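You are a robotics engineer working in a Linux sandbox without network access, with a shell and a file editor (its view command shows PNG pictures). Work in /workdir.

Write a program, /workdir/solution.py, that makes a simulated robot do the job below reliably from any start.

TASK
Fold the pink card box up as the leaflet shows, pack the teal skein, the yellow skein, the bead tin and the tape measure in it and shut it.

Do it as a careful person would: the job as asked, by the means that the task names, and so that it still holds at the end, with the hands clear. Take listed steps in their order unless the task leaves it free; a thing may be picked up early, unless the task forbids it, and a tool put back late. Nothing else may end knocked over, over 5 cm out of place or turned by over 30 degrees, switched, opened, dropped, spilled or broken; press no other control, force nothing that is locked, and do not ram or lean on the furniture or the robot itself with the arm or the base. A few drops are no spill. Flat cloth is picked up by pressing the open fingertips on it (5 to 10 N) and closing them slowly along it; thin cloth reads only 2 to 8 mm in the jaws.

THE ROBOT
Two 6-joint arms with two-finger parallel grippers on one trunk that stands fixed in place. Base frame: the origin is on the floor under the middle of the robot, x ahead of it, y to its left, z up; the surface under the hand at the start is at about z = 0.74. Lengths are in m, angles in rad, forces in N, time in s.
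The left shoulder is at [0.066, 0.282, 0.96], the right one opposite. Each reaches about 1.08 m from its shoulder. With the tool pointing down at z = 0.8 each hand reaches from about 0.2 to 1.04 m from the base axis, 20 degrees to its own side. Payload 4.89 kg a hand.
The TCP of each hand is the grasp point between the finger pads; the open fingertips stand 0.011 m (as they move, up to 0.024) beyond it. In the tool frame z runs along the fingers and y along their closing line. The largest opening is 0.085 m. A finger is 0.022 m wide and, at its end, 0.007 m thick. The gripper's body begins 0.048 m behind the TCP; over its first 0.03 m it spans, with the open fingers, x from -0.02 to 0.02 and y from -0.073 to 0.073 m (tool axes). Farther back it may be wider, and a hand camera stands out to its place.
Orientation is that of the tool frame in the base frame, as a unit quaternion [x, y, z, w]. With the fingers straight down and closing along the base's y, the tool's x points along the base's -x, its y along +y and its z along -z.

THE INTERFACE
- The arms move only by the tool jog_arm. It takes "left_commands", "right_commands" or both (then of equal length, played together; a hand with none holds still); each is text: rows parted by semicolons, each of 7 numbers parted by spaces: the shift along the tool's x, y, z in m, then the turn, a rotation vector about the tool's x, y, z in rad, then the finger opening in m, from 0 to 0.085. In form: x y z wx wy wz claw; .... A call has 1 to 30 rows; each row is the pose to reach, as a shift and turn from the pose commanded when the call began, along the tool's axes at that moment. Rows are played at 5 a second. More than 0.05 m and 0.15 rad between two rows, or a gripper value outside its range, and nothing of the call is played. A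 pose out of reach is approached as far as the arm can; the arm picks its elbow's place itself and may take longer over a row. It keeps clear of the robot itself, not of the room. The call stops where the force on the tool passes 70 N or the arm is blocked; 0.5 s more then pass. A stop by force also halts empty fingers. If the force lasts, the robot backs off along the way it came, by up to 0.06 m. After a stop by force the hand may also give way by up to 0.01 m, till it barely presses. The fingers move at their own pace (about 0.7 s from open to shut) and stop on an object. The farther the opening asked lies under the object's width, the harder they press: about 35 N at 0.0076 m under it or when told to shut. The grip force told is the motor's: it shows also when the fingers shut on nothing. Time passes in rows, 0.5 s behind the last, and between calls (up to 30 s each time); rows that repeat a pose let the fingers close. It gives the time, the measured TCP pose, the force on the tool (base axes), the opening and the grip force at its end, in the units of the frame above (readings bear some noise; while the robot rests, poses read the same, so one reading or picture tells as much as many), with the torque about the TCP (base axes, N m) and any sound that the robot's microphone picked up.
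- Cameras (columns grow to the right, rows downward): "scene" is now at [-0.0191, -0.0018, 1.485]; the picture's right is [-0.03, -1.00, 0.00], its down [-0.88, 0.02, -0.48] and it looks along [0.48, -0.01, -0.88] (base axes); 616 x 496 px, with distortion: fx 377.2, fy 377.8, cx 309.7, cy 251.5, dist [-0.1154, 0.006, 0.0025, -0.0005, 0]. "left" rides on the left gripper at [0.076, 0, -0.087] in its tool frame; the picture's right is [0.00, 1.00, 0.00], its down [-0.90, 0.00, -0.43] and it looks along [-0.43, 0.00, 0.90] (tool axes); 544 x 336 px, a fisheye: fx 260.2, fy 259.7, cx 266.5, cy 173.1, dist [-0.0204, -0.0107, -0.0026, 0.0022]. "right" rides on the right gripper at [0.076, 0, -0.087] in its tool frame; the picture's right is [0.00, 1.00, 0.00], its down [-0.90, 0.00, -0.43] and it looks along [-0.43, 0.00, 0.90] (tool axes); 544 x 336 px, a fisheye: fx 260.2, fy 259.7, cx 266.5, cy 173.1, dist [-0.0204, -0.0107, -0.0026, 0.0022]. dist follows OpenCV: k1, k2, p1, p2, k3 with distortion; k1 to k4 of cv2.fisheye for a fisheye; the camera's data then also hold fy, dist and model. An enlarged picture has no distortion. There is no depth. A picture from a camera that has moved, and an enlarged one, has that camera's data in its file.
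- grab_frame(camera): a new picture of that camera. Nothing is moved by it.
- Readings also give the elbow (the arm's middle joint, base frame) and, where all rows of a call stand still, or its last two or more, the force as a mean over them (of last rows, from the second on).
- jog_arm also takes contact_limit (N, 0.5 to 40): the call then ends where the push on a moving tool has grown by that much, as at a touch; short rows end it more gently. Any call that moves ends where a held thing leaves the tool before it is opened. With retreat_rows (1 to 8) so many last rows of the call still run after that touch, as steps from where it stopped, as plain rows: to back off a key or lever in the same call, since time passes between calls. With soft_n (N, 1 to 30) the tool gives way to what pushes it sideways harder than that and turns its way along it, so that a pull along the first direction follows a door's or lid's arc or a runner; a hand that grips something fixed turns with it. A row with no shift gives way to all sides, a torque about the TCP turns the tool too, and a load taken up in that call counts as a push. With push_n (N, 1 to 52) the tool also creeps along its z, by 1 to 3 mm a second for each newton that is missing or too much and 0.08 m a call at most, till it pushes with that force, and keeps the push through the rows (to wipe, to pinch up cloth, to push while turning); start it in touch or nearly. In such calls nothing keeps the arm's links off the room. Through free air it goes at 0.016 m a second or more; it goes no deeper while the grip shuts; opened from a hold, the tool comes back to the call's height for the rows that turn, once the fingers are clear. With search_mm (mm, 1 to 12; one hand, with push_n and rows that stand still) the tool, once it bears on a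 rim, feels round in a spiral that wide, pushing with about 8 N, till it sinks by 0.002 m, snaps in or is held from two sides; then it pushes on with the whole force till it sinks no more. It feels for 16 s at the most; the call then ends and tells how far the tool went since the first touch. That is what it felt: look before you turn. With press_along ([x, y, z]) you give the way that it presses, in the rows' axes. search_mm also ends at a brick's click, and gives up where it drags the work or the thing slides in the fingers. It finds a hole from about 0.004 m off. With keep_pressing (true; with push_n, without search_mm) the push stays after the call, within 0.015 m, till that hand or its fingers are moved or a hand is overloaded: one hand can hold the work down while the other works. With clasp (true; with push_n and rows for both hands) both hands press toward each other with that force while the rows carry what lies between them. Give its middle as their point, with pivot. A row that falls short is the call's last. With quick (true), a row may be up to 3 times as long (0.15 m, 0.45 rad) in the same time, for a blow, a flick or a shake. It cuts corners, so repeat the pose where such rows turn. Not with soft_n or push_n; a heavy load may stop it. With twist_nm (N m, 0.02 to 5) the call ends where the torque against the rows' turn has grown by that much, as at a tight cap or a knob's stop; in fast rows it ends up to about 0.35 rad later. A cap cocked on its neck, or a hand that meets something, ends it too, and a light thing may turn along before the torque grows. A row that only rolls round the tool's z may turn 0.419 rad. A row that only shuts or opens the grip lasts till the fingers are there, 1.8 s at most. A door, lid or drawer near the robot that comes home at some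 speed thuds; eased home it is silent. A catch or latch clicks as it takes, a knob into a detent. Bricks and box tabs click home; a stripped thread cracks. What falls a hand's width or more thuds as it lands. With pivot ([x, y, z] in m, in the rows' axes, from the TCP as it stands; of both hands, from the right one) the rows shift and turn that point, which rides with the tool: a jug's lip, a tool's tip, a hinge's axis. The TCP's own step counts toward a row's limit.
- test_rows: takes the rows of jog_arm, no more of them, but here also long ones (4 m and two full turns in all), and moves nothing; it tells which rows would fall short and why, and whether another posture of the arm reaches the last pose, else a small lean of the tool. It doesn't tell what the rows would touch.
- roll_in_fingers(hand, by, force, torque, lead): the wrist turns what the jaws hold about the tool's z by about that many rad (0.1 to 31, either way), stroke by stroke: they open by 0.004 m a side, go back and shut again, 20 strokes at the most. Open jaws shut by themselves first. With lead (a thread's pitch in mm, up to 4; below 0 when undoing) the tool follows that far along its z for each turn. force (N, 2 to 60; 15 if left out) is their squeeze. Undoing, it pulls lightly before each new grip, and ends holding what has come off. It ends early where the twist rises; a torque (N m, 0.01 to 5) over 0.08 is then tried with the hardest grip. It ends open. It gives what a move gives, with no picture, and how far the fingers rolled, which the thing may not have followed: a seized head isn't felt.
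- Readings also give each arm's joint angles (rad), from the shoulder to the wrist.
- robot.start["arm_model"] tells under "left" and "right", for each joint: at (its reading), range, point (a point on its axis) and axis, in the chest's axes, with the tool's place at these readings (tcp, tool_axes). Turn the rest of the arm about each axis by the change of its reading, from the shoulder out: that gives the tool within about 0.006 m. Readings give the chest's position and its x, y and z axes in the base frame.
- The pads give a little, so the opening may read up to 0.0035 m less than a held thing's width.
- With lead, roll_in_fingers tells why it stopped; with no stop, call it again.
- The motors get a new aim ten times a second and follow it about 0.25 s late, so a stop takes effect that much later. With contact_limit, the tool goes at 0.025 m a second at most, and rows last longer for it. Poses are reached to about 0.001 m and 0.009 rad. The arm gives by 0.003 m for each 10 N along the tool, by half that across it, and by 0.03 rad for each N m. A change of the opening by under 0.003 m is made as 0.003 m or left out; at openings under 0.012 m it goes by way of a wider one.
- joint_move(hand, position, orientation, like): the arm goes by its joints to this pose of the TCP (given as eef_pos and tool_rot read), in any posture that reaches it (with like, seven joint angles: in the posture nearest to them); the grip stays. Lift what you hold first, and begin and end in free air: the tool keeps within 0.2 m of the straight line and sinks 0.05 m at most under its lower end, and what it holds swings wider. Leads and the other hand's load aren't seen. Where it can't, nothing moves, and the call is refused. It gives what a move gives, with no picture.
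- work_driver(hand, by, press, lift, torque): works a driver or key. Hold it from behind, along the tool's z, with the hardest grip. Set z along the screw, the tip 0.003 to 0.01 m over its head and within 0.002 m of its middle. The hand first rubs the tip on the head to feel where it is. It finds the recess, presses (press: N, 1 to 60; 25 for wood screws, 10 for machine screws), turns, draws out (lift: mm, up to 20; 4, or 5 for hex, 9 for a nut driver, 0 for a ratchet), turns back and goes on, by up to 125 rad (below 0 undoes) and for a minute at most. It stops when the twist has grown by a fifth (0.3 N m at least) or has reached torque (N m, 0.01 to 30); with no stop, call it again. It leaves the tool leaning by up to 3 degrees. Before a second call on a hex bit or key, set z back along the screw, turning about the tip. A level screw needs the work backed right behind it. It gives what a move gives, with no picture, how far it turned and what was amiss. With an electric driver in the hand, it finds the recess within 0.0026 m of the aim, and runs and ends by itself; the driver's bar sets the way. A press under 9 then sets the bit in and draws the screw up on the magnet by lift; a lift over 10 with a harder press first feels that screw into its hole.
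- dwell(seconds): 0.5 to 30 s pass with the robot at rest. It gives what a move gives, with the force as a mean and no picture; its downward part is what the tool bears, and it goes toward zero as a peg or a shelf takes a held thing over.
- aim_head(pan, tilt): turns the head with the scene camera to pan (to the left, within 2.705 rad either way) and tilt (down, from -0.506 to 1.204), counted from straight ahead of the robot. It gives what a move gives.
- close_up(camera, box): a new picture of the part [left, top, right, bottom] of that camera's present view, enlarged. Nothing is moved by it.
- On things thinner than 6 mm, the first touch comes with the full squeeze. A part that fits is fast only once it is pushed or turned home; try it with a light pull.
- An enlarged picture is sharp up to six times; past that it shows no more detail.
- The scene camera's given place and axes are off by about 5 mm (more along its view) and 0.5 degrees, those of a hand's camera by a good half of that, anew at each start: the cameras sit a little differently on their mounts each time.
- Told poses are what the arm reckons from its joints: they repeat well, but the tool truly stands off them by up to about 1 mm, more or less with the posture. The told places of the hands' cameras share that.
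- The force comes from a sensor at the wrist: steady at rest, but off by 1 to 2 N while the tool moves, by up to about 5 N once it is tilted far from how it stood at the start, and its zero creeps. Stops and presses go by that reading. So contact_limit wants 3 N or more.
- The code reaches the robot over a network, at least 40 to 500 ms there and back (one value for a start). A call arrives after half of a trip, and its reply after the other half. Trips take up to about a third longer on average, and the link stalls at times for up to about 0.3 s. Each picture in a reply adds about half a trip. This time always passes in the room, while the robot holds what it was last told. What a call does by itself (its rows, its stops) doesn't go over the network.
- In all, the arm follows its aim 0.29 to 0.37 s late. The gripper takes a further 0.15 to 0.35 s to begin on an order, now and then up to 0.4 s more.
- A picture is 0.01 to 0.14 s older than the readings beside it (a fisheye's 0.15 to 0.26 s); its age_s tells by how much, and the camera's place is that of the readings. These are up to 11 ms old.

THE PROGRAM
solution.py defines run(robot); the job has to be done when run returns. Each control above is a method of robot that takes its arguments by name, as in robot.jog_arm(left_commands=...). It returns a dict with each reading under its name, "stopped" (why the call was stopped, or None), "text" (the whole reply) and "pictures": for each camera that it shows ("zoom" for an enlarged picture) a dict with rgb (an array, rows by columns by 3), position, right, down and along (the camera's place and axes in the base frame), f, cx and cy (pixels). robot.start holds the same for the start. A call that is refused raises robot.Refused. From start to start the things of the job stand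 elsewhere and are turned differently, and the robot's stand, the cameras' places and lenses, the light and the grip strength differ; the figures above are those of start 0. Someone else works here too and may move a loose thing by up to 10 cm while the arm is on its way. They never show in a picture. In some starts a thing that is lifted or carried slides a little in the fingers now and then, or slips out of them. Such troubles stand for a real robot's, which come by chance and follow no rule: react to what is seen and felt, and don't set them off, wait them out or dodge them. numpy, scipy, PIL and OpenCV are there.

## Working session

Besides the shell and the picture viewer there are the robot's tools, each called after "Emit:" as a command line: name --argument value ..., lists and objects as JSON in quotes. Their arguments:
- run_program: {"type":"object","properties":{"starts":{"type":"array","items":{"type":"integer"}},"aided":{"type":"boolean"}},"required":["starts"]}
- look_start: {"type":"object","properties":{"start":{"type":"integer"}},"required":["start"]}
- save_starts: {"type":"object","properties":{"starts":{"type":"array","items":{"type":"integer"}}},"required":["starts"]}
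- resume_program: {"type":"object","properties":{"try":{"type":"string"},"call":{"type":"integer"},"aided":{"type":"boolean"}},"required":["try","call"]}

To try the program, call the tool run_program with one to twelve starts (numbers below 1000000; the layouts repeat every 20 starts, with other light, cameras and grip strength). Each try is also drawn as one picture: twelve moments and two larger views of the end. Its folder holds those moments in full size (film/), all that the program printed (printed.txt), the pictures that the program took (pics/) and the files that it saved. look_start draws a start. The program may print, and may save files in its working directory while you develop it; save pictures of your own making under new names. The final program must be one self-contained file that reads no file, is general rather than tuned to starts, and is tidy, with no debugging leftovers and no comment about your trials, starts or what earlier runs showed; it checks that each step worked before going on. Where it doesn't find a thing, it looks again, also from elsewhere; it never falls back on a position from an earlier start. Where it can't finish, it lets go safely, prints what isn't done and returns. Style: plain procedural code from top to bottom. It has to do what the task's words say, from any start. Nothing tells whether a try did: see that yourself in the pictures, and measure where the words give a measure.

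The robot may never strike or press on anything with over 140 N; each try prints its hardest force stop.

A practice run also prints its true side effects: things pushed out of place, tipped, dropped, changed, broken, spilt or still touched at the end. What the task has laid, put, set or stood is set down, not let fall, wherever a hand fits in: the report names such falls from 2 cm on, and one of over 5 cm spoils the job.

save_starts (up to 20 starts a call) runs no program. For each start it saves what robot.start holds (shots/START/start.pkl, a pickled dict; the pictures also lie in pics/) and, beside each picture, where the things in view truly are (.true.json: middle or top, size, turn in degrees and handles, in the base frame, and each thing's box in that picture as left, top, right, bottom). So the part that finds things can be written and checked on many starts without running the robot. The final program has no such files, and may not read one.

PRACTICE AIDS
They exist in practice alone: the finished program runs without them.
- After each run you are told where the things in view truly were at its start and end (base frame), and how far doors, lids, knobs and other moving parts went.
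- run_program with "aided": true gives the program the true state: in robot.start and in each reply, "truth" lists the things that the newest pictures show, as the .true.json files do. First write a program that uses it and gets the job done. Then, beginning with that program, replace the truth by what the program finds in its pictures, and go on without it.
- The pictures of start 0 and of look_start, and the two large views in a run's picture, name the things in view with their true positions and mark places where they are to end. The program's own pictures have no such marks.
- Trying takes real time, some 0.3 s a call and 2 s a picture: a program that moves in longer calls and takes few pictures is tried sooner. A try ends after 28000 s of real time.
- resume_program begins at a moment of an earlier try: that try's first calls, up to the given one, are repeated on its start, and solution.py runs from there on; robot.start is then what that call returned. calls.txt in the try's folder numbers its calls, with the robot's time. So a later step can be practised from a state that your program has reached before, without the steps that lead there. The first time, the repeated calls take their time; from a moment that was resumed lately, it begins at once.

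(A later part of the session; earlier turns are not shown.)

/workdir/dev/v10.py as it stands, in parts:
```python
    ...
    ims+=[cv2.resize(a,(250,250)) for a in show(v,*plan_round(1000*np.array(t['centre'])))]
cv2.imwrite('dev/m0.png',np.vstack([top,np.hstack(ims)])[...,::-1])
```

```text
While shutting the lid: the box does not look as it should
While shutting the lid: the box does not look as it should
While shutting the lid: the box does not look as it should

start 63: the program ran to its end; ended at 838 s after 372 calls; force stops 0; side effects: none; picture: runs/053_start63/film.png
truly, at the start (base frame, m): pink card box middle [0.356, -0.029, 0.741], turned -104.0 degrees; skein middle [0.362, 0.21, 0.757], turned 55.0 degrees; pink card box inside top [0.358, -0.029, 0.743], turned -104.0 degrees; skein middle [0.3, 0.261, 0.757], turned 46.0 degrees; bead tin middle [0.412, -0.267, 0.756], turned 92.0 degrees; tape measure middle [0.494, -0.272, 0.754], turned 114.0 degrees; box leaflet middle [0.805, 0.038, 0.873], turned -80.0 degrees; pink card box right lid wing middle [0.497, -0.161, 0.741], turned to 0.0 degrees (shut 90.0, open 0.0); pink card box lid flap middle [0.591, -0.087, 0.741], turned to 0.0 degrees (shut 90.0, open 0.0); notions board middle [0.453, -0.271, 0.743], turned 84.0 degrees; pink card box lid middle [0.517, -0.069, 0.741], turned to -0.0 degrees (shut 90.0, open 0.0); pink card box left lid wing middle [0.543, 0.022, 0.741], turned to 0.0 degrees (shut 90.0, open 0.0); pink card box right back ear middle [0.413, -0.152, 0.741], turned to 0.0 degrees (shut 90.0, open 0.0); pink card box left back ear middle [0.464, 0.053, 0.741], turned to 0.0 degrees (shut 90.0, open 0.0); pink card box back wall middle [0.439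, -0.05, 0.741], turned to -0.0 degrees (shut 90.0, open 0.0); pink card box left side middle [0.382, 0.074, 0.741], turned to -0.0 degrees (shut 90.0, open 0.0)
truly, at the end (base frame, m): pink card box middle [0.383, -0.012, 0.741], turned -90.0 degrees; skein middle [0.388, -0.064, 0.754], turned 0.0 degrees; pink card box inside top [0.384, -0.012, 0.743], turned -90.0 degrees; skein middle [0.391, 0.041, 0.754], turned -2.0 degrees; bead tin middle [0.417, -0.012, 0.753], turned 92.0 degrees; tape measure middle [0.361, -0.01, 0.751], turned 134.0 degrees; notions board middle [0.453, -0.271, 0.743], turned 84.0 degrees; skein board middle [0.331, 0.236, 0.743], turned 50.0 degrees; pink card box right lid wing middle [0.387, -0.088, 0.772], turned to 92.4 degrees (shut 90.0, open 0.0); pink card box right side middle [0.382, -0.093, 0.766], turned to 89.5 degrees (shut 90.0, open 0.0); pink card box right back ear middle [0.441, -0.067, 0.766], turned to 89.4 degrees (shut 90.0, open 0.0); pink card box left lid wing middle [0.387, 0.064, 0.772], turned to 93.4 degrees (shut 90.0, open 0.0); pink card box left side middle [0.383, 0.07, 0.766], turned to 89.5 degrees (shut 90.0, open 0.0); pink card box left back ear middle [0.441, 0.043, 0.766], turned to 89.4 degrees (shut 90.0, open 0.0); pink card box lid middle [0.39, -0.012, 0.789], turned to 92.7 degrees (shut 90.0, open 0.0); pink card box right front ear middle [0.324, -0.064, 0.766], turned to 89.6 degrees (shut 90.0, open 0.0)
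truly, parts that move: pink card box right lid wing turns from 90 (shut) to 0 (open) degrees: 0 at the start, 0 to 159.1 on the way, 92.4 at the end; pink card box lid flap turns from 90 (shut) to 0 (open) degrees: 0 at the start, 0 to 109.2 on the way, 86.9 at the end; pink card box lid turns from 90 (shut) to 0 (open) degrees: -0 at the start, -0 to 92.7 on the way, 92.7 at the end; pink card box left lid wing turns from 90 (shut) to 0 (open) degrees: 0 at the start, 0 to 160.6 on the way, 93.4 at the end; pink card box right back ear turns from 90 (shut) to 0 (open) degrees: 0 at the start, -5.5 to 139.6 on the way, 89.4 at the end; pink card box left back ear turns from 90 (shut) to 0 (open) degrees: 0 at the start, -2.1 to 139.8 on the way, 89.4 at the end; pink card box back wall turns from 90 (shut) to 0 (open) degrees: -0 at the start, -0.6 to 90.5 on the way, 87.4 at the end; pink card box left side turns from 90 (shut) to 0 (open) degrees: -0 at the start, -0 to 135.4 on the way, 89.5 at the end

start 64: the program ran to its end; ended at 952 s after 377 calls; force stops 0; side effects: none; picture: runs/053_start64/film.png
truly, at the start (base frame, m): pink card box middle [0.493, -0.094, 0.741], turned -114.0 degrees; skein middle [0.608, 0.145, 0.757], turned 56.0 degrees; pink card box inside top [0.495, -0.095, 0.743], turned -114.0 degrees; skein middle [0.546, 0.196, 0.757], turned 47.0 degrees; bead tin middle [0.47, -0.449, 0.756], turned 158.0 degrees; tape measure middle [0.51, -0.377, 0.754], turned 180.0 degrees; skein board middle [0.577, 0.17, 0.743], turned 51.0 degrees; pink card box left back ear middle [0.614, -0.032, 0.741], turned to 0.0 degrees (shut 90.0, open 0.0); pink card box left side middle [0.536, 0.003, 0.741], turned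 to -0.0 degrees (shut 90.0, open 0.0); pink card box left lid wing middle [0.686, -0.076, 0.741], turned to 0.0 degrees (shut 90.0, open 0.0); pink card box left front ear middle [0.456, 0.038, 0.741], turned to -0.0 degrees (shut 90.0, open 0.0); pink card box back wall middle [0.571, -0.129, 0.741], turned to -0.0 degrees (shut 90.0, open 0.0); pink card box lid middle [0.645, -0.162, 0.741], turned to -0.0 degrees (shut 90.0, open 0.0); notions board middle [0.492, -0.413, 0.743], turned 150.0 degrees; pink card box right lid wing middle [0.609, -0.249, 0.741], turned to 0.0 degrees (shut 90.0, open 0.0); pink card box front wall middle [0.415, -0.059, 0.741], turned to -0.0 degrees (shut 90.0, open 0.0)
truly, at the end (base frame, m): pink card box middle [0.511, -0.11, 0.741], turned -91.0 degrees; skein middle [0.517, -0.164, 0.754], turned 5.0 degrees; pink card box inside top [0.513, -0.11, 0.743], turned -91.0 degrees; skein middle [0.519, -0.059, 0.754], turned -2.0 degrees; bead tin middle [0.546, -0.111, 0.753], turned -169.0 degrees; tape measure middle [0.49, -0.113, 0.751], turned -135.0 degrees; pink card box right lid wing middle [0.515, -0.186, 0.77], turned to 93.3 degrees (shut 90.0, open 0.0); pink card box right side middle [0.51, -0.192, 0.766], turned to 89.6 degrees (shut 90.0, open 0.0); pink card box right front ear middle [0.452, -0.162, 0.766], turned to 89.6 degrees (shut 90.0, open 0.0); pink card box wall top middle [0.452, -0.11, 0.79], turned to 87.8 degrees (shut 90.0, open 0.0); pink card box lid middle [0.518, -0.11, 0.788], turned to 94.2 degrees (shut 90.0, open 0.0); pink card box right back ear middle [0.569, -0.165, 0.766], turned to 89.4 degrees (shut 90.0, open 0.0); notions board middle [0.492, -0.413, 0.743], turned 150.0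 degrees; pink card box lid flap middle [0.461, -0.11, 0.767], turned to 85.5 degrees (shut 90.0, open 0.0); pink card box inner wall middle [0.456, -0.11, 0.766], turned to 91.3 degrees (shut 90.0, open 0.0); pink card box front wall middle [0.449, -0.109, 0.766], turned to 89.4 degrees (shut 90.0, open 0.0)
truly, parts that move: pink card box left back ear turns from 90 (shut) to 0 (open) degrees: 0 at the start, -2.5 to 138.6 on the way, 89.4 at the end; pink card box left side turns from 90 (shut) to 0 (open) degrees: -0 at the start, -0 to 135.6 on the way, 89.6 at the end; pink card box left lid wing turns from 90 (shut) to 0 (open) degrees: 0 at the start, 0 to 170.2 on the way, 101.1 at the end; pink card box left front ear turns from 90 (shut) to 0 (open) degrees: -0 at the start, -2.5 to 137.7 on the way, 89.6 at the end; pink card box back wall turns from 90 (shut) to 0 (open) degrees: -0 at the start, -0.7 to 90.5 on the way, 87.5 at the end; pink card box lid turns from 90 (shut) to 0 (open) degrees: -0 at the start, -0 to 94.2 on the way, 94.2 at the end; pink card box right lid wing turns from 90 (shut) to 0 (open) degrees: 0 at the start, 0 to 161.8 on the way, 93.3 at the end; pink card box front wall turns from 90 (shut) to 0 (open) degrees: -0 at the start, -0 to 90.6 on the way, 89.4 at the end

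start 65: the program ran to its end; ended at 834 s after 373 calls; force stops 0; side effects: none; picture: runs/053_start65/film.png
truly, at the start (base frame, m): pink card box middle [0.438, 0.074, 0.741], turned 114.0 degrees; skein middle [0.569, 0.364, 0.757], turned -165.0 degrees; pink card box inside top [0.437, 0.073, 0.743], turned 114.0 degrees; skein middle [0.584, 0.285, 0.757], turned -174.0 degrees; bead tin middle [0.425, -0.298, 0.756], turned 159.0 degrees; tape measure middle [0.463, -0.225, 0.754], turned -179.0 degrees; skein board middle [0.576, 0.324, 0.743], turned -170.0 degrees; box leaflet middle [0.885, 0.176, 0.873], turned -95.0 degrees; notions board middle [0.446, -0.262, 0.743], turned 151.0 degrees; pink card box inner wall middle [0.566, 0.131, 0.741], turned to 0.0 degrees (shut 90.0, open 0.0); pink card box right front ear middle [0.475, 0.206, 0.741], turned to -0.0 degrees (shut 90.0, open 0.0); pink card box left side middle [0.481, -0.023, 0.741], turned to -0.0 degrees (shut 90.0, open 0.0); pink card box wall top middle [0.542, 0.12, 0.741], turned to 0.0 degrees (shut 90.0, open 0.0); pink card box left back ear middle [0.403, -0.057, 0.741], turned to 0.0 degrees (shut 90.0, open 0.0); pink card box front wall middle [0.517, 0.108, 0.741], turned to -0.0 degrees (shut 90.0, open 0.0); pink card box left front ear middle [0.561, 0.013, 0.741], turned to -0.0 degrees (shut 90.0, open 0.0)
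truly, at the end (base frame, m): pink card box middle [0.442, 0.002, 0.741], turned -90.0 degrees; skein middle [0.447, -0.049, 0.754], turned -179.0 degrees; pink card box inside top [0.444, 0.002, 0.743], turned -90.0 degrees; skein middle [0.45, 0.055, 0.754], turned 177.0 degrees; tape measure middle [0.421, 0.005, 0.751], turned 135.0 degrees; notions board middle [0.446, -0.262, 0.743], turned 151.0 degrees; skein board middle [0.576, 0.324, 0.743], turned -170.0 degrees; pink card box left side middle [0.442, 0.084, 0.766], turned to 89.6 degrees (shut 90.0, open 0.0); pink card box left lid wing middle [0.445, 0.078, 0.769], turned to 93.7 degrees (shut 90.0, open 0.0); pink card box right side middle [0.442, -0.079, 0.766], turned to 89.6 degrees (shut 90.0, open 0.0); pink card box right lid wing middle [0.445, -0.073, 0.769], turned to 94.2 degrees (shut 90.0, open 0.0); pink card box left back ear middle [0.5, 0.057, 0.766], turned to 89.6 degrees (shut 90.0, open 0.0); pink card box right back ear middle [0.5, -0.052, 0.766], turned to 89.6 degrees (shut 90.0, open 0.0); pink card box left front ear middle [0.384, 0.055, 0.766], turned to 89.6 degrees (shut 90.0, open 0.0); pink card box right front ear middle [0.384, -0.05, 0.766], turned to 89.6 degrees (shut 90.0, open 0.0); pink card box lid middle [0.447, 0.002, 0.786], turned to 93.4 degrees (shut 90.0, open 0.0)
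truly, parts that move: pink card box inner wall turns from 90 (shut) to 0 (open) degrees: 0 at the start, 0 to 142 on the way, 93.1 at the end; pink card box right front ear turns from 90 (shut) to 0 (open) degrees: -0 at the start, -3 to 139.4 on the way, 89.6 at the end; pink card box left side turns from 90 (shut) to 0 (open) degrees: -0 at the start, -0 to 136.4 on the way, 89.6 at the end; pink card box wall top turns from 90 (shut) to 0 (open) degrees: 0 at the start, -0.1 to 87.6 on the way, 86 at the end; pink card box left back ear turns from 90 (shut) to 0 (open) degrees: 0 at the start, -4 to 140.5 on the way, 89.6 at the end; pink card box front wall turns from 90 (shut) to 0 (open) degrees: -0 at the start, -0 to 90.5 on the way, 89.4 at the end; pink card box left front ear turns from 90 (shut) to 0 (open) degrees: -0 at the start, -4 to 139.6 on the way, 89.6 at the end; pink card box right side turns from 90 (shut) to 0 (open) degrees: 0 at the start, 0 to 135.9 on the way, 89.6 at the end

start 66: the program ran to its end; ended at 1004 s after 403 calls; force stops 0; side effects: none; picture: runs/053_start66/film.png
truly, at the start (base frame, m): pink card box middle [0.526, 0.064, 0.741], turned -97.0 degrees; skein middle [0.577, 0.389, 0.757], turned -176.0 degrees; pink card box inside top [0.528, 0.064, 0.743], turned -97.0 degrees; skein middle [0.576, 0.309, 0.757], turned 175.0 degrees; bead tin middle [0.589, -0.173, 0.756], turned -42.0 degrees; tape measure middle [0.527, -0.229, 0.754], turned -20.0 degrees; notions board middle [0.557, -0.201, 0.743], turned -50.0 degrees; skein board middle [0.577, 0.349, 0.743], turned 179.0 degrees; pink card box left back ear middle [0.623, 0.159, 0.741], turned to 0.0 degrees (shut 90.0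, open 0.0); pink card box right side middle [0.513, -0.041, 0.741], turned to -0.0 degrees (shut 90.0, open 0.0); pink card box right back ear middle [0.598, -0.051, 0.741], turned to 0.0 degrees (shut 90.0, open 0.0); pink card box left side middle [0.539, 0.169, 0.741], turned to -0.0 degrees (shut 90.0, open 0.0); pink card box left lid wing middle [0.705, 0.138, 0.741], turned to 0.0 degrees (shut 90.0, open 0.0); pink card box right front ear middle [0.426, -0.03, 0.741], turned to -0.0 degrees (shut 90.0, open 0.0); pink card box right lid wing middle [0.682, -0.05, 0.741], turned to 0.0 degrees (shut 90.0, open 0.0); pink card box left front ear middle [0.452, 0.18, 0.741], turned to -0.0 degrees (shut 90.0, open 0.0)
truly, at the end (base frame, m): pink card box middle [0.464, 0.046, 0.741], turned -90.0 degrees; skein middle [0.47, -0.007, 0.754], turned -176.0 degrees; pink card box inside top [0.465, 0.046, 0.743], turned -90.0 degrees; skein middle [0.471, 0.099, 0.754], turned 175.0 degrees; bead tin middle [0.496, 0.046, 0.753], turned -56.0 degrees; tape measure middle [0.444, 0.044, 0.751], turned -45.0 degrees; pink card box left lid wing middle [0.598, 0.122, 0.819], turned to 93.8 degrees (shut 90.0, open 0.0); pink card box left side middle [0.463, 0.128, 0.766], turned to 89.2 degrees (shut 90.0, open 0.0); skein board middle [0.577, 0.349, 0.743], turned 179.0 degrees; notions board middle [0.557, -0.201, 0.743], turned -50.0 degrees; pink card box left back ear middle [0.525, 0.101, 0.766], turned to 83.4 degrees (shut 90.0, open 0.0); pink card box lid flap middle [0.646, 0.046, 0.862], turned to 56.3 degrees (shut 90.0, open 0.0); pink card box left front ear middle [0.405, 0.099, 0.766], turned to 89.6 degrees (shut 90.0, open 0.0); pink card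 box wall top middle [0.405, 0.046, 0.79], turned to 87.6 degrees (shut 90.0, open 0.0); pink card box right lid wing middle [0.598, -0.027, 0.819], turned to 101.2 degrees (shut 90.0, open 0.0); pink card box lid middle [0.608, 0.046, 0.804], turned to 12.9 degrees (shut 90.0, open 0.0)
truly, parts that move: pink card box left back ear turns from 90 (shut) to 0 (open) degrees: 0 at the start, -2.7 to 138.6 on the way, 83.4 at the end; pink card box right side turns from 90 (shut) to 0 (open) degrees: -0 at the start, -0 to 135.3 on the way, 89.2 at the end; pink card box right back ear turns from 90 (shut) to 0 (open) degrees: 0 at the start, -1.9 to 139.8 on the way, 83.4 at the end; pink card box left side turns from 90 (shut) to 0 (open) degrees: -0 at the start, -0 to 135.8 on the way, 89.2 at the end; pink card box left lid wing turns from 90 (shut) to 0 (open) degrees: 0 at the start, 0 to 161 on the way, 93.8 at the end; pink card box right front ear turns from 90 (shut) to 0 (open) degrees: -0 at the start, -1.9 to 138.8 on the way, 89.6 at the end; pink card box right lid wing turns from 90 (shut) to 0 (open) degrees: 0 at the start, 0 to 169.6 on the way, 101.2 at the end; pink card box left front ear turns from 90 (shut) to 0 (open) degrees: -0 at the start, -2.7 to 137.8 on the way, 89.6 at the end
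While shutting the lid: the box does not look as it should
While shutting the lid: the box does not look as it should
While shutting the lid: the box does not look as it should
While shutting the lid: the box does not look as it should
While shutting the lid: the box does not look as it should
Not done: shutting the lid

start 67: the program ran to its end; ended at 955 s after 370 calls; force stops 0; side effects: none; picture: runs/053_start67/film.png
truly, at the start (base frame, m): pink card box middle [0.604, 0.063, 0.741], turned -132.0 degrees; skein middle [0.507, 0.352, 0.757], turned 133.0 degrees; pink card box inside top [0.605, 0.062, 0.743], turned -132.0 degrees; skein middle [0.444, 0.302, 0.757], turned 124.0 degrees; bead tin middle [0.541, -0.301, 0.756], turned 130.0 degrees; tape measure middle [0.61, -0.256, 0.754], turned 152.0 degrees; notions board middle [0.576, -0.279, 0.743], turned 122.0 degrees; pink card box right lid wing middle [0.666, -0.12, 0.741], turned to 0.0 degrees (shut 90.0, open 0.0); pink card box right back ear middle [0.596, -0.072, 0.741], turned to 0.0 degrees (shut 90.0, open 0.0); pink card box left front ear middle [0.61, 0.2, 0.741], turned to -0.0 degrees (shut 90.0, open 0.0); pink card box left side middle [0.675, 0.142, 0.741], turned to -0.0 degrees (shut 90.0, open 0.0); pink card box right side middle [0.533, -0.015, 0.741], turned to -0.0 degrees (shut 90.0, open 0.0); pink card box lid middle [0.727, -0.048, 0.741], turned to -0.0 degrees (shut 90.0, open 0.0); skein board middle [0.476, 0.327, 0.743], turned 128.0 degrees; pink card box wall top middle [0.52, 0.139, 0.741], turned to -0.0 degrees (shut 90.0, open 0.0); pink card box lid flap middle [0.784, -0.099, 0.741], turned to 0.0 degrees (shut 90.0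, open 0.0)
truly, at the end (base frame, m): pink card box middle [0.483, 0.003, 0.741], turned -91.0 degrees; skein middle [0.49, -0.05, 0.754], turned -178.0 degrees; pink card box inside top [0.484, 0.003, 0.743], turned -91.0 degrees; skein middle [0.492, 0.056, 0.754], turned 177.0 degrees; bead tin middle [0.516, 0.003, 0.753], turned 122.0 degrees; tape measure middle [0.461, 0.005, 0.751], turned 135.0 degrees; skein board middle [0.476, 0.327, 0.743], turned 128.0 degrees; notions board middle [0.576, -0.279, 0.743], turned 122.0 degrees; pink card box left side middle [0.484, 0.085, 0.766], turned to 89.5 degrees (shut 90.0, open 0.0); pink card box left lid wing middle [0.487, 0.079, 0.769], turned to 95.2 degrees (shut 90.0, open 0.0); pink card box right side middle [0.481, -0.078, 0.766], turned to 89.5 degrees (shut 90.0, open 0.0); pink card box right lid wing middle [0.484, -0.073, 0.769], turned to 93.1 degrees (shut 90.0, open 0.0); pink card box left front ear middle [0.425, 0.057, 0.766], turned to 89.6 degrees (shut 90.0, open 0.0); pink card box left back ear middle [0.542, 0.057, 0.766], turned to 89.6 degrees (shut 90.0, open 0.0); pink card box right front ear middle [0.423, -0.048, 0.766], turned to 89.6 degrees (shut 90.0, open 0.0); pink card box right back ear middle [0.54, -0.053, 0.766], turned to 89.6 degrees (shut 90.0, open 0.0)
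truly, parts that move: pink card box right lid wing turns from 90 (shut) to 0 (open) degrees: 0 at the start, 0 to 159.5 on the way, 93.1 at the end; pink card box right back ear turns from 90 (shut) to 0 (open) degrees: 0 at the start, -3.9 to 140.9 on the way, 89.6 at the end; pink card box left front ear turns from 90 (shut) to 0 (open) degrees: -0 at the start, -3.4 to 139 on the way, 89.6 at the end; pink card box left side turns from 90 (shut) to 0 (open) degrees: -0 at the start, -0 to 136.1 on the way, 89.5 at the end; pink card box right side turns from 90 (shut) to 0 (open) degrees: -0 at the start, -0 to 136.4 on the way, 89.5 at the end; pink card box lid turns from 90 (shut) to 0 (open) degrees: -0 at the start, -0 to 92.8 on the way, 92.8 at the end; pink card box wall top turns from 90 (shut) to 0 (open) degrees: -0 at the start, -0 to 87.1 on the way, 85.4 at the end; pink card box lid flap turns from 90 (shut) to 0 (open) degrees: 0 at the start, 0 to 107.8 on the way, 87.4 at the end

start 68: the program ran to its end; ended at 926 s after 395 calls; force stops 0; side effects: none; picture: runs/053_start68/film.png
truly, at the start (base frame, m): pink card box middle [0.573, -0.075, 0.741], turned 73.0 degrees; skein middle [0.53, 0.285, 0.757], turned -118.0 degrees; pink card box inside top [0.571, -0.075, 0.743], turned 73.0 degrees; skein middle [0.596, 0.241, 0.757], turned -127.0 degrees; bead tin middle [0.389, -0.358, 0.756], turned 118.0 degrees; tape measure middle [0.467, -0.328, 0.754], turned 140.0 degrees; notions board middle [0.429, -0.344, 0.743], turned 110.0 degrees; pink card box left front ear middle [0.627, -0.201, 0.741], turned to -0.0 degrees (shut 90.0, open 0.0); pink card box left side middle [0.543, -0.176, 0.741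], turned to -0.0 degrees (shut 90.0, open 0.0); skein board middle [0.563, 0.263, 0.743], turned -123.0 degrees; pink card box right back ear middle [0.521, 0.05, 0.741], turned to 0.0 degrees (shut 90.0, open 0.0); pink card box left back ear middle [0.461, -0.152, 0.741], turned to 0.0 degrees (shut 90.0, open 0.0); pink card box right lid wing middle [0.438, 0.064, 0.741], turned to 0.0 degrees (shut 90.0, open 0.0); pink card box right side middle [0.603, 0.026, 0.741], turned to -0.0 degrees (shut 90.0, open 0.0); pink card box front wall middle [0.655, -0.1, 0.741], turned to -0.0 degrees (shut 90.0, open 0.0); pink card box wall top middle [0.681, -0.107, 0.741], turned to -0.0 degrees (shut 90.0, open 0.0)
truly, at the end (base frame, m): pink card box middle [0.526, -0.024, 0.741], turned -90.0 degrees; skein middle [0.534, -0.077, 0.754], turned -178.0 degrees; pink card box inside top [0.528, -0.024, 0.743], turned -90.0 degrees; skein middle [0.535, 0.029, 0.754], turned 179.0 degrees; bead tin middle [0.56, -0.024, 0.753], turned 134.0 degrees; tape measure middle [0.505, -0.022, 0.751], turned 134.0 degrees; notions board middle [0.429, -0.344, 0.743], turned 110.0 degrees; skein board middle [0.563, 0.263, 0.743], turned -123.0 degrees; pink card box right lid wing middle [0.53, -0.099, 0.772], turned to 94.4 degrees (shut 90.0, open 0.0); pink card box right side middle [0.525, -0.105, 0.766], turned to 89.5 degrees (shut 90.0, open 0.0); pink card box right front ear middle [0.467, -0.076, 0.766], turned to 89.6 degrees (shut 90.0, open 0.0); pink card box wall top middle [0.467, -0.023, 0.79], turned to 87.6 degrees (shut 90.0, open 0.0); pink card box right back ear middle [0.584, -0.079, 0.766], turned to 89.4 degrees (shut 90.0, open 0.0); pink card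 box left lid wing middle [0.531, 0.05, 0.772], turned to 99.2 degrees (shut 90.0, open 0.0); pink card box left side middle [0.527, 0.058, 0.766], turned to 89.5 degrees (shut 90.0, open 0.0); pink card box lid middle [0.533, -0.024, 0.79], turned to 92.5 degrees (shut 90.0, open 0.0)
truly, parts that move: pink card box left front ear turns from 90 (shut) to 0 (open) degrees: -0 at the start, -4 to 138.3 on the way, 89.6 at the end; pink card box left side turns from 90 (shut) to 0 (open) degrees: -0 at the start, -0 to 136.4 on the way, 89.5 at the end; pink card box right back ear turns from 90 (shut) to 0 (open) degrees: 0 at the start, -3.9 to 140.1 on the way, 89.4 at the end; pink card box left back ear turns from 90 (shut) to 0 (open) degrees: 0 at the start, -3.9 to 140.2 on the way, 89.4 at the end; pink card box right lid wing turns from 90 (shut) to 0 (open) degrees: 0 at the start, 0 to 162.3 on the way, 94.4 at the end; pink card box right side turns from 90 (shut) to 0 (open) degrees: -0 at the start, -0 to 136.4 on the way, 89.5 at the end; pink card box front wall turns from 90 (shut) to 0 (open) degrees: -0 at the start, -0 to 90.5 on the way, 89.4 at the end; pink card box wall top turns from 90 (shut) to 0 (open) degrees: -0 at the start, -1.3 to 89.4 on the way, 87.6 at the end
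While locking the front wall: the tabs did not click into their slots

start 69: the program ran to its end; ended at 874 s after 372 calls; force stops 0; side effects: none; picture: runs/053_start69/film.png
truly, at the start (base frame, m): pink card box middle [0.433, 0.076, 0.741], turned -101.0 degrees; skein middle [0.379, 0.289, 0.757], turned 31.0 degrees; pink card box inside top [0.434, 0.075, 0.743], turned -101.0 degrees; skein middle [0.344, 0.361, 0.757], turned 22.0 degrees; bead tin middle [0.428, -0.171, 0.756], turned -58.0 degrees; tape measure middle [0.353, -0.207, 0.754], turned -36.0 degrees; skein board middle [0.362, 0.325, 0.743], turned 26.0 degrees; pink card box left side middle [0.453, 0.179, 0.741], turned to -0.0 degrees (shut 90.0, open 0.0); pink card box left back ear middle [0.537, 0.163, 0.741], turned to 0.0 degrees (shut 90.0, open 0.0); pink card box right lid wing middle [0.58, -0.05, 0.741], turned to 0.0 degrees (shut 90.0, open 0.0); pink card box left front ear middle [0.367, 0.196, 0.741], turned to -0.0 degrees (shut 90.0, open 0.0); pink card box left lid wing middle [0.617, 0.136, 0.741], turned to 0.0 degrees (shut 90.0, open 0.0); pink card box right back ear middle [0.496, -0.044, 0.741], turned to 0.0 degrees (shut 90.0, open 0.0); pink card box lid middle [0.596, 0.044, 0.741], turned to -0.0 degrees (shut 90.0, open 0.0); pink card box lid flap middle [0.67, 0.029, 0.741], turned to 0.0 degrees (shut 90.0, open 0.0); pink card box back wall middle [0.517, 0.059, 0.741], turned to -0.0 degrees (shut 90.0, open 0.0)
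truly, at the end (base frame, m): pink card box middle [0.403, 0.007, 0.741], turned -90.0 degrees; skein middle [0.411, -0.046, 0.754], turned 4.0 degrees; pink card box inside top [0.405, 0.007, 0.743], turned -90.0 degrees; skein middle [0.412, 0.061, 0.754], turned -2.0 degrees; bead tin middle [0.437, 0.008, 0.753], turned -79.0 degrees; skein board middle [0.362, 0.325, 0.743], turned 26.0 degrees; notions board middle [0.389, -0.188, 0.743], turned -66.0 degrees; pink card box left lid wing middle [0.407, 0.083, 0.771], turned to 95.0 degrees (shut 90.0, open 0.0); pink card box left side middle [0.403, 0.089, 0.766], turned to 89.5 degrees (shut 90.0, open 0.0); pink card box right lid wing middle [0.408, -0.069, 0.771], turned to 94.7 degrees (shut 90.0, open 0.0); pink card box right side middle [0.404, -0.075, 0.766], turned to 89.5 degrees (shut 90.0, open 0.0); pink card box left back ear middle [0.461, 0.062, 0.766], turned to 89.4 degrees (shut 90.0, open 0.0); pink card box right back ear middle [0.462, -0.047, 0.766], turned to 89.4 degrees (shut 90.0, open 0.0); pink card box left front ear middle [0.345, 0.059, 0.766], turned to 89.6 degrees (shut 90.0, open 0.0); pink card box lid middle [0.41, 0.007, 0.789], turned to 93.0 degrees (shut 90.0, open 0.0); pink card box right front ear middle [0.345, -0.046, 0.766], turned to 89.6 degrees (shut 90.0, open 0.0)
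truly, parts that move: pink card box left side turns from 90 (shut) to 0 (open) degrees: -0 at the start, -0 to 135.9 on the way, 89.5 at the end; pink card box left back ear turns from 90 (shut) to 0 (open) degrees: 0 at the start, -3 to 141.3 on the way, 89.4 at the end; pink card box right lid wing turns from 90 (shut) to 0 (open) degrees: 0 at the start, 0 to 162.7 on the way, 94.7 at the end; pink card box left front ear turns from 90 (shut) to 0 (open) degrees: -0 at the start, -3 to 138.7 on the way, 89.6 at the end; pink card box left lid wing turns from 90 (shut) to 0 (open) degrees: 0 at the start, 0 to 163.2 on the way, 95 at the end; pink card box right back ear turns from 90 (shut) to 0 (open) degrees: 0 at the start, -3.4 to 140.4 on the way, 89.4 at the end; pink card box lid turns from 90 (shut) to 0 (open) degrees: -0 at the start, -0 to 93 on the way, 93 at the end; pink card box lid flap turns from 90 (shut) to 0 (open) degrees: 0 at the start, 0 to 106.9 on the way, 86.6 at the end

start 70: the program ran to its end; ended at 982 s after 401 calls; force stops 0; side effects: none; picture: runs/053_start70/film.png
truly, at the start (base frame, m): pink card box middle [0.696, 0.009, 0.741], turned -83.0 degrees; skein middle [0.803, 0.32, 0.757], turned 126.0 degrees; pink card box inside top [0.698, 0.01, 0.743], turned -83.0 degrees; skein middle [0.734, 0.278, 0.757], turned 117.0 degrees; bead tin middle [0.621, -0.368, 0.756], turned 146.0 degrees; tape measure middle [0.675, -0.305, 0.754], turned 168.0 degrees; notions board middle [0.65, -0.337, 0.743], turned 138.0 degrees; skein board middle [0.769, 0.299, 0.743], turned 121.0 degrees; pink card box right front ear middle [0.622, -0.106, 0.741], turned to -0.0 degrees (shut 90.0, open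 0.0); pink card box right side middle [0.709, -0.096, 0.741], turned to -0.0 degrees (shut 90.0, open 0.0); pink card box left side middle [0.683, 0.114, 0.741], turned to -0.0 degrees (shut 90.0, open 0.0); pink card box right back ear middle [0.793, -0.085, 0.741], turned to 0.0 degrees (shut 90.0, open 0.0); pink card box left front ear middle [0.596, 0.103, 0.741], turned to -0.0 degrees (shut 90.0, open 0.0); pink card box left back ear middle [0.767, 0.125, 0.741], turned to 0.0 degrees (shut 90.0, open 0.0); pink card box front wall middle [0.611, -0.001, 0.741], turned to -0.0 degrees (shut 90.0, open 0.0); pink card box wall top middle [0.584, -0.005, 0.741], turned to -0.0 degrees (shut 90.0, open 0.0)
truly, at the end (base frame, m): pink card box middle [0.569, -0.089, 0.741], turned -90.0 degrees; skein middle [0.577, -0.143, 0.754], turned -178.0 degrees; pink card box inside top [0.571, -0.089, 0.743], turned -90.0 degrees; skein middle [0.578, -0.037, 0.754], turned 178.0 degrees; bead tin middle [0.604, -0.09, 0.753], turned 155.0 degrees; tape measure middle [0.549, -0.088, 0.751], turned 138.0 degrees; pink card box right front ear middle [0.511, -0.142, 0.766], turned to 89.6 degrees (shut 90.0, open 0.0); pink card box right side middle [0.569, -0.171, 0.766], turned to 89.1 degrees (shut 90.0, open 0.0); pink card box wall top middle [0.511, -0.089, 0.79], turned to 85.6 degrees (shut 90.0, open 0.0); pink card box right lid wing middle [0.7, -0.166, 0.824], turned to 93.0 degrees (shut 90.0, open 0.0); pink card box front wall middle [0.508, -0.089, 0.766], turned to 89.4 degrees (shut 90.0, open 0.0); pink card box inner wall middle [0.515, -0.089, 0.766], turned to 93.6 degrees (shut 90.0, open 0.0); pink card box right back ear middle [0.63,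 -0.145, 0.766], turned to 84.7 degrees (shut 90.0, open 0.0); notions board middle [0.65, -0.337, 0.743], turned 138.0 degrees; pink card box lid flap middle [0.749, -0.09, 0.868], turned to 54.7 degrees (shut 90.0, open 0.0); pink card box left front ear middle [0.511, -0.037, 0.766], turned to 89.6 degrees (shut 90.0, open 0.0)
truly, parts that move: pink card box right front ear turns from 90 (shut) to 0 (open) degrees: -0 at the start, -2.5 to 140.3 on the way, 89.6 at the end; pink card box right side turns from 90 (shut) to 0 (open) degrees: -0 at the start, -0 to 135.7 on the way, 89.1 at the end; pink card box left side turns from 90 (shut) to 0 (open) degrees: -0 at the start, -0 to 135.4 on the way, 89.1 at the end; pink card box right back ear turns from 90 (shut) to 0 (open) degrees: 0 at the start, -2.5 to 140.6 on the way, 84.7 at the end; pink card box left front ear turns from 90 (shut) to 0 (open) degrees: -0 at the start, -2.1 to 138.7 on the way, 89.6 at the end; pink card box left back ear turns from 90 (shut) to 0 (open) degrees: 0 at the start, -2 to 139.8 on the way, 84.7 at the end; pink card box front wall turns from 90 (shut) to 0 (open) degrees: -0 at the start, -0 to 90.5 on the way, 89.4 at the end; pink card box wall top turns from 90 (shut) to 0 (open) degrees: -0 at the start, -0 to 87 on the way, 85.6 at the end
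While shutting the lid: the box does not look as it should
While shutting the lid: the box does not look as it should
While shutting the lid: the box does not look as it should
While shutting the lid: the box does not look as it should
While shutting the lid: the box does not look as it should
Not done: shutting the lid

start 71: the program ran to its end; ended at 951 s after 372 calls; force stops 0; side effects: none; picture: runs/053_start71/film.png
truly, at the start (base frame, m): pink card box middle [0.572, -0.121, 0.741], turned -113.0 degrees; skein middle [0.598, 0.177, 0.757], turned 78.0 degrees; pink card box inside top [0.574, -0.122, 0.743], turned -113.0 degrees; skein middle [0.522, 0.2, 0.757], turned 69.0 degrees; bead tin middle [0.548, -0.431, 0.756], turned 103.0 degrees; tape measure middle [0.63, -0.421, 0.754], turned 125.0 degrees; notions board middle [0.59, -0.427, 0.743], turned 95.0 degrees; skein board middle [0.56, 0.189, 0.743], turned 73.0 degrees; pink card box right lid wing middle [0.69, -0.275, 0.741], turned to 0.0 degrees (shut 90.0, open 0.0); pink card box right back ear middle [0.609, -0.252, 0.741], turned to 0.0 degrees (shut 90.0, open 0.0); pink card box left front ear middle [0.534, 0.01, 0.741], turned to -0.0 degrees (shut 90.0, open 0.0); pink card box left side middle [0.614, -0.024, 0.741], turned to -0.0 degrees (shut 90.0, open 0.0); pink card box right side middle [0.53, -0.218, 0.741], turned to -0.0 degrees (shut 90.0, open 0.0); pink card box left back ear middle [0.692, -0.058, 0.741], turned to 0.0 degrees (shut 90.0, open 0.0); pink card box lid middle [0.725, -0.187, 0.741], turned to -0.0 degrees (shut 90.0, open 0.0); pink card box back wall middle [0.651, -0.155, 0.741], turned to -0.0 degrees (shut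 90.0, open 0.0)
truly, at the end (base frame, m): pink card box middle [0.506, -0.026, 0.741], turned -91.0 degrees; skein middle [0.512, -0.079, 0.754], turned 3.0 degrees; pink card box inside top [0.508, -0.026, 0.743], turned -91.0 degrees; skein middle [0.513, 0.027, 0.754], turned -6.0 degrees; bead tin middle [0.541, -0.027, 0.753], turned 117.0 degrees; tape measure middle [0.483, -0.023, 0.751], turned 134.0 degrees; skein board middle [0.56, 0.189, 0.743], turned 73.0 degrees; pink card box right side middle [0.505, -0.108, 0.766], turned to 89.5 degrees (shut 90.0, open 0.0); pink card box right lid wing middle [0.508, -0.102, 0.769], turned to 94.0 degrees (shut 90.0, open 0.0); pink card box right front ear middle [0.447, -0.078, 0.766], turned to 89.6 degrees (shut 90.0, open 0.0); notions board middle [0.59, -0.427, 0.743], turned 95.0 degrees; pink card box right back ear middle [0.564, -0.081, 0.766], turned to 89.6 degrees (shut 90.0, open 0.0); pink card box left side middle [0.507, 0.056, 0.766], turned to 89.5 degrees (shut 90.0, open 0.0); pink card box left lid wing middle [0.51, 0.05, 0.769], turned to 93.2 degrees (shut 90.0, open 0.0); pink card box wall top middle [0.447, -0.025, 0.79], turned to 86.2 degrees (shut 90.0, open 0.0); pink card box lid middle [0.511, -0.026, 0.787], turned to 92.7 degrees (shut 90.0, open 0.0)
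truly, parts that move: pink card box right lid wing turns from 90 (shut) to 0 (open) degrees: 0 at the start, 0 to 161 on the way, 94 at the end; pink card box right back ear turns from 90 (shut) to 0 (open) degrees: 0 at the start, -1.5 to 141.3 on the way, 89.6 at the end; pink card box left front ear turns from 90 (shut) to 0 (open) degrees: -0 at the start, -2.6 to 137.1 on the way, 89.6 at the end; pink card box left side turns from 90 (shut) to 0 (open) degrees: -0 at the start, -0 to 135.7 on the way, 89.5 at the end; pink card box right side turns from 90 (shut) to 0 (open) degrees: -0 at the start, -0 to 135.1 on the way, 89.5 at the end; pink card box left back ear turns from 90 (shut) to 0 (open) degrees: 0 at the start, -2.5 to 140.3 on the way, 89.6 at the end; pink card box lid turns from 90 (shut) to 0 (open) degrees: -0 at the start, -0 to 92.7 on the way, 92.7 at the end; pink card box back wall turns from 90 (shut) to 0 (open) degrees: -0 at the start, -0.3 to 90.5 on the way, 90 at the end
```

```bash
cd /workdir; for s in 66 70 62; do echo == $s; grep -n "" runs/053_start$s/calls.txt | tail -62 | cut -c1-110 | head -16; ls runs/053_start$s/pics | tail -40 | tr '\n' ' ' | cut -c1-600; echo; done
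```

```text
== 66
342:342 839.8 s jog_arm
343:343 845.2 s jog_arm
344:344 847.3 s jog_arm
345:345 850.0 s jog_arm
346:346 850.4 s close_up
347:347 854.1 s jog_arm
348:348 858.0 s jog_arm
349:349 862.6 s jog_arm
350:350 862.9 s close_up
351:351 863.4 s close_up
352:352 863.8 s close_up
353:353 867.6 s jog_arm
354:354 872.3 s jog_arm
355:355 876.9 s jog_arm
356:356 880.5 s jog_arm
357:357 880.7 s close_up
407_zoom.json 407_zoom.png 408_zoom.json 408_zoom.png 413_zoom.json 413_zoom.png 414_zoom.json 414_zoom.png 415_zoom.json 415_zoom.png 420_zoom.json 420_zoom.png 421_zoom.json 421_zoom.png 425_zoom.json 425_zoom.png 426_zoom.json 426_zoom.png 427_zoom.json 427_zoom.png 433_zoom.json 433_zoom.png 434_zoom.json 434_zoom.png 438_zoom.json 438_zoom.png 439_zoom.json 439_zoom.png 440_zoom.json 440_zoom.png 445_zoom.json 445_zoom.png 446_zoom.json 446_zoom.png 450_zoom.json 450_zoom.png 451_zoom.json 451_zoom.png 452_zoom.json 452_zoom.png 

== 70
340:340 824.3 s jog_arm
341:341 829.6 s jog_arm
342:342 831.9 s jog_arm
343:343 834.6 s jog_arm
344:344 834.9 s close_up
345:345 838.5 s jog_arm
346:346 842.4 s jog_arm
347:347 846.8 s jog_arm
348:348 847.1 s close_up
349:349 847.5 s close_up
350:350 847.9 s close_up
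351:351 851.4 s jog_arm
352:352 855.9 s jog_arm
353:353 860.4 s jog_arm
354:354 863.9 s jog_arm
355:355 864.2 s close_up
405_zoom.json 405_zoom.png 406_zoom.json 406_zoom.png 410_zoom.json 410_zoom.png 411_zoom.json 411_zoom.png 412_zoom.json 412_zoom.png 418_zoom.json 418_zoom.png 419_zoom.json 419_zoom.png 423_zoom.json 423_zoom.png 424_zoom.json 424_zoom.png 425_zoom.json 425_zoom.png 430_zoom.json 430_zoom.png 431_zoom.json 431_zoom.png 436_zoom.json 436_zoom.png 437_zoom.json 437_zoom.png 438_zoom.json 438_zoom.png 443_zoom.json 443_zoom.png 444_zoom.json 444_zoom.png 448_zoom.json 448_zoom.png 449_zoom.json 449_zoom.png 450_zoom.json 450_zoom.png 

== 62
359:359 868.3 s jog_arm
360:360 872.7 s jog_arm
361:361 872.9 s close_up
362:362 873.3 s close_up
363:363 873.6 s close_up
364:364 877.4 s jog_arm
365:365 881.2 s jog_arm
366:366 885.7 s jog_arm
367:367 889.2 s jog_arm
368:368 889.4 s close_up
369:369 890.0 s close_up
370:370 894.1 s jog_arm
371:371 898.6 s jog_arm
372:372 903.0 s jog_arm
373:373 903.3 s close_up
374:374 903.6 s close_up
411_zoom.json 411_zoom.png 412_zoom.json 412_zoom.png 418_zoom.json 418_zoom.png 419_zoom.json 419_zoom.png 423_zoom.json 423_zoom.png 424_zoom.json 424_zoom.png 425_zoom.json 425_zoom.png 430_zoom.json 430_zoom.png 431_zoom.json 431_zoom.png 436_zoom.json 436_zoom.png 437_zoom.json 437_zoom.png 438_zoom.json 438_zoom.png 443_zoom.json 443_zoom.png 444_zoom.json 444_zoom.png 448_zoom.json 448_zoom.png 449_zoom.json 449_zoom.png 450_zoom.json 450_zoom.png 467_zoom.json 467_zoom.png 468_zoom.json 468_zoom.png 469_zoom.json 469_zoom.png 
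```

```bash
cd /workdir; cat runs/053_start66/pics/452_zoom.json | cut -c1-700; echo; python3 - <<'E'
import cv2,numpy as np
ims=[]
for s,ns in ((66,(450,451,452)),(70,(448,449,450)),(62,(423,424,425))):
    row=[]
    for n in ns:
        im=cv2.imread(f'runs/053_start{s}/pics/{n}_zoom.png'); k=420/max(im.shape[:2]); im=cv2.resize(im,None,fx=k,fy=k); c=np.zeros((380,420,3),'u1'); h=min(380,im.shape[0]); c[:h,:im.shape[1]]=im[:h]; cv2.putText(c,f'{s}:{n}',(5,22),0,.7,(255,255,255),2); row.append(c)
    ims.append(np.hstack(row))
cv2.imwrite('dev/m0.png',np.vstack(ims))
E
```

```text
{"position": [0.2895, -0.035, 0.927], "right": [-0.3449, 0.9386, 0.0029], "down": [0.3151, 0.1129, 0.9423], "along": [0.8841, 0.3259, -0.3347], "f": 201.8, "cx": 273.2, "cy": 283.3, "age_s": 0.188}
```

View /workdir/dev/m0.png

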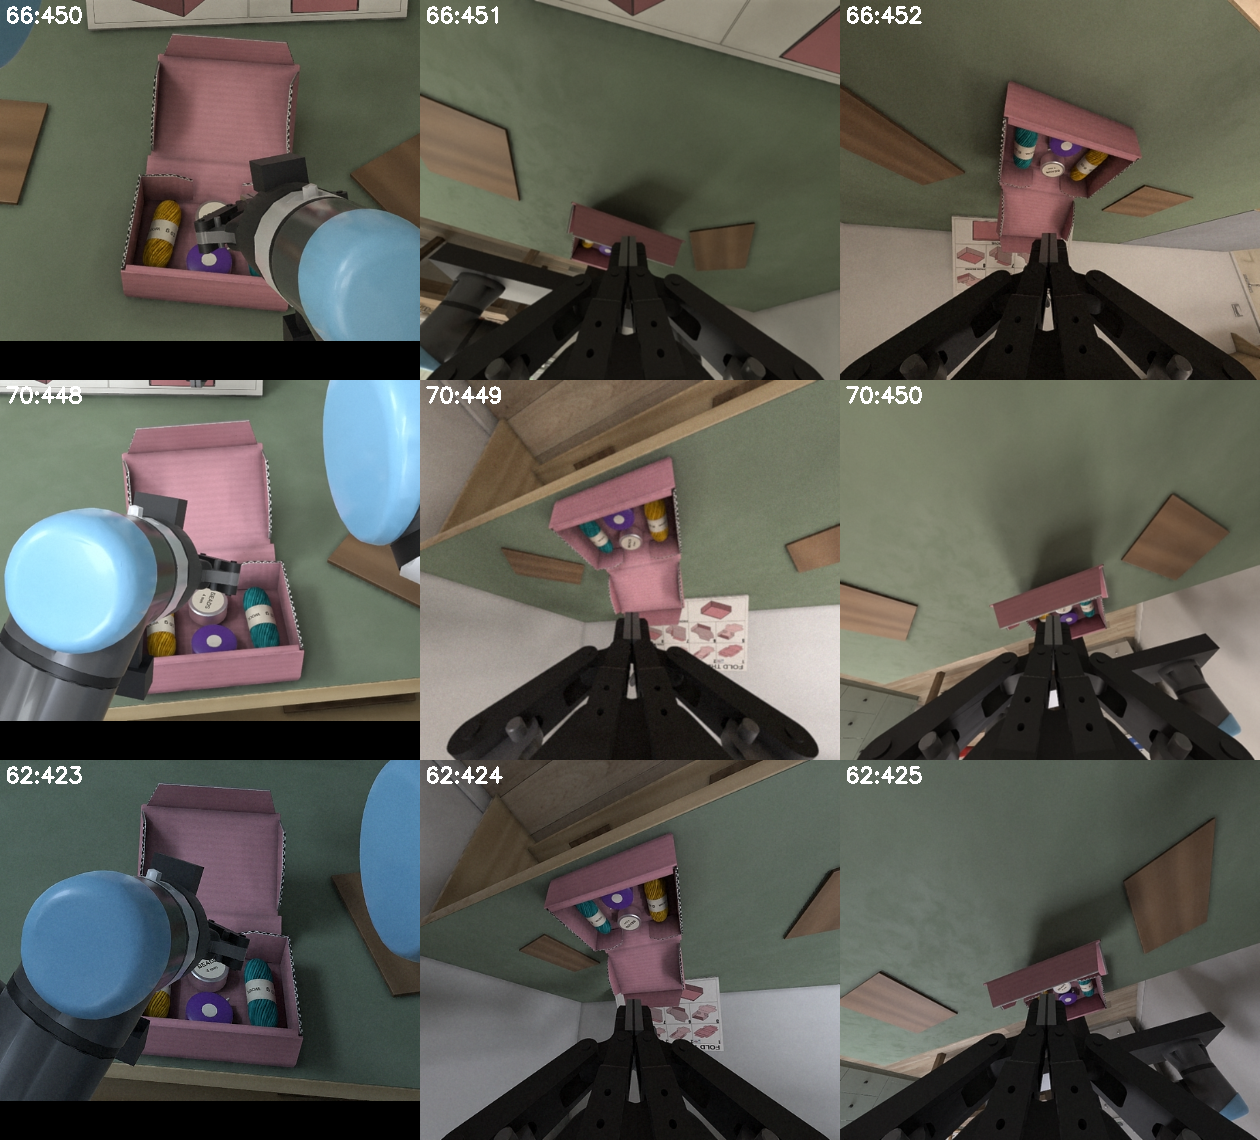

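```bash
cd /workdir; dev/mk
```

```text
(no output)
```

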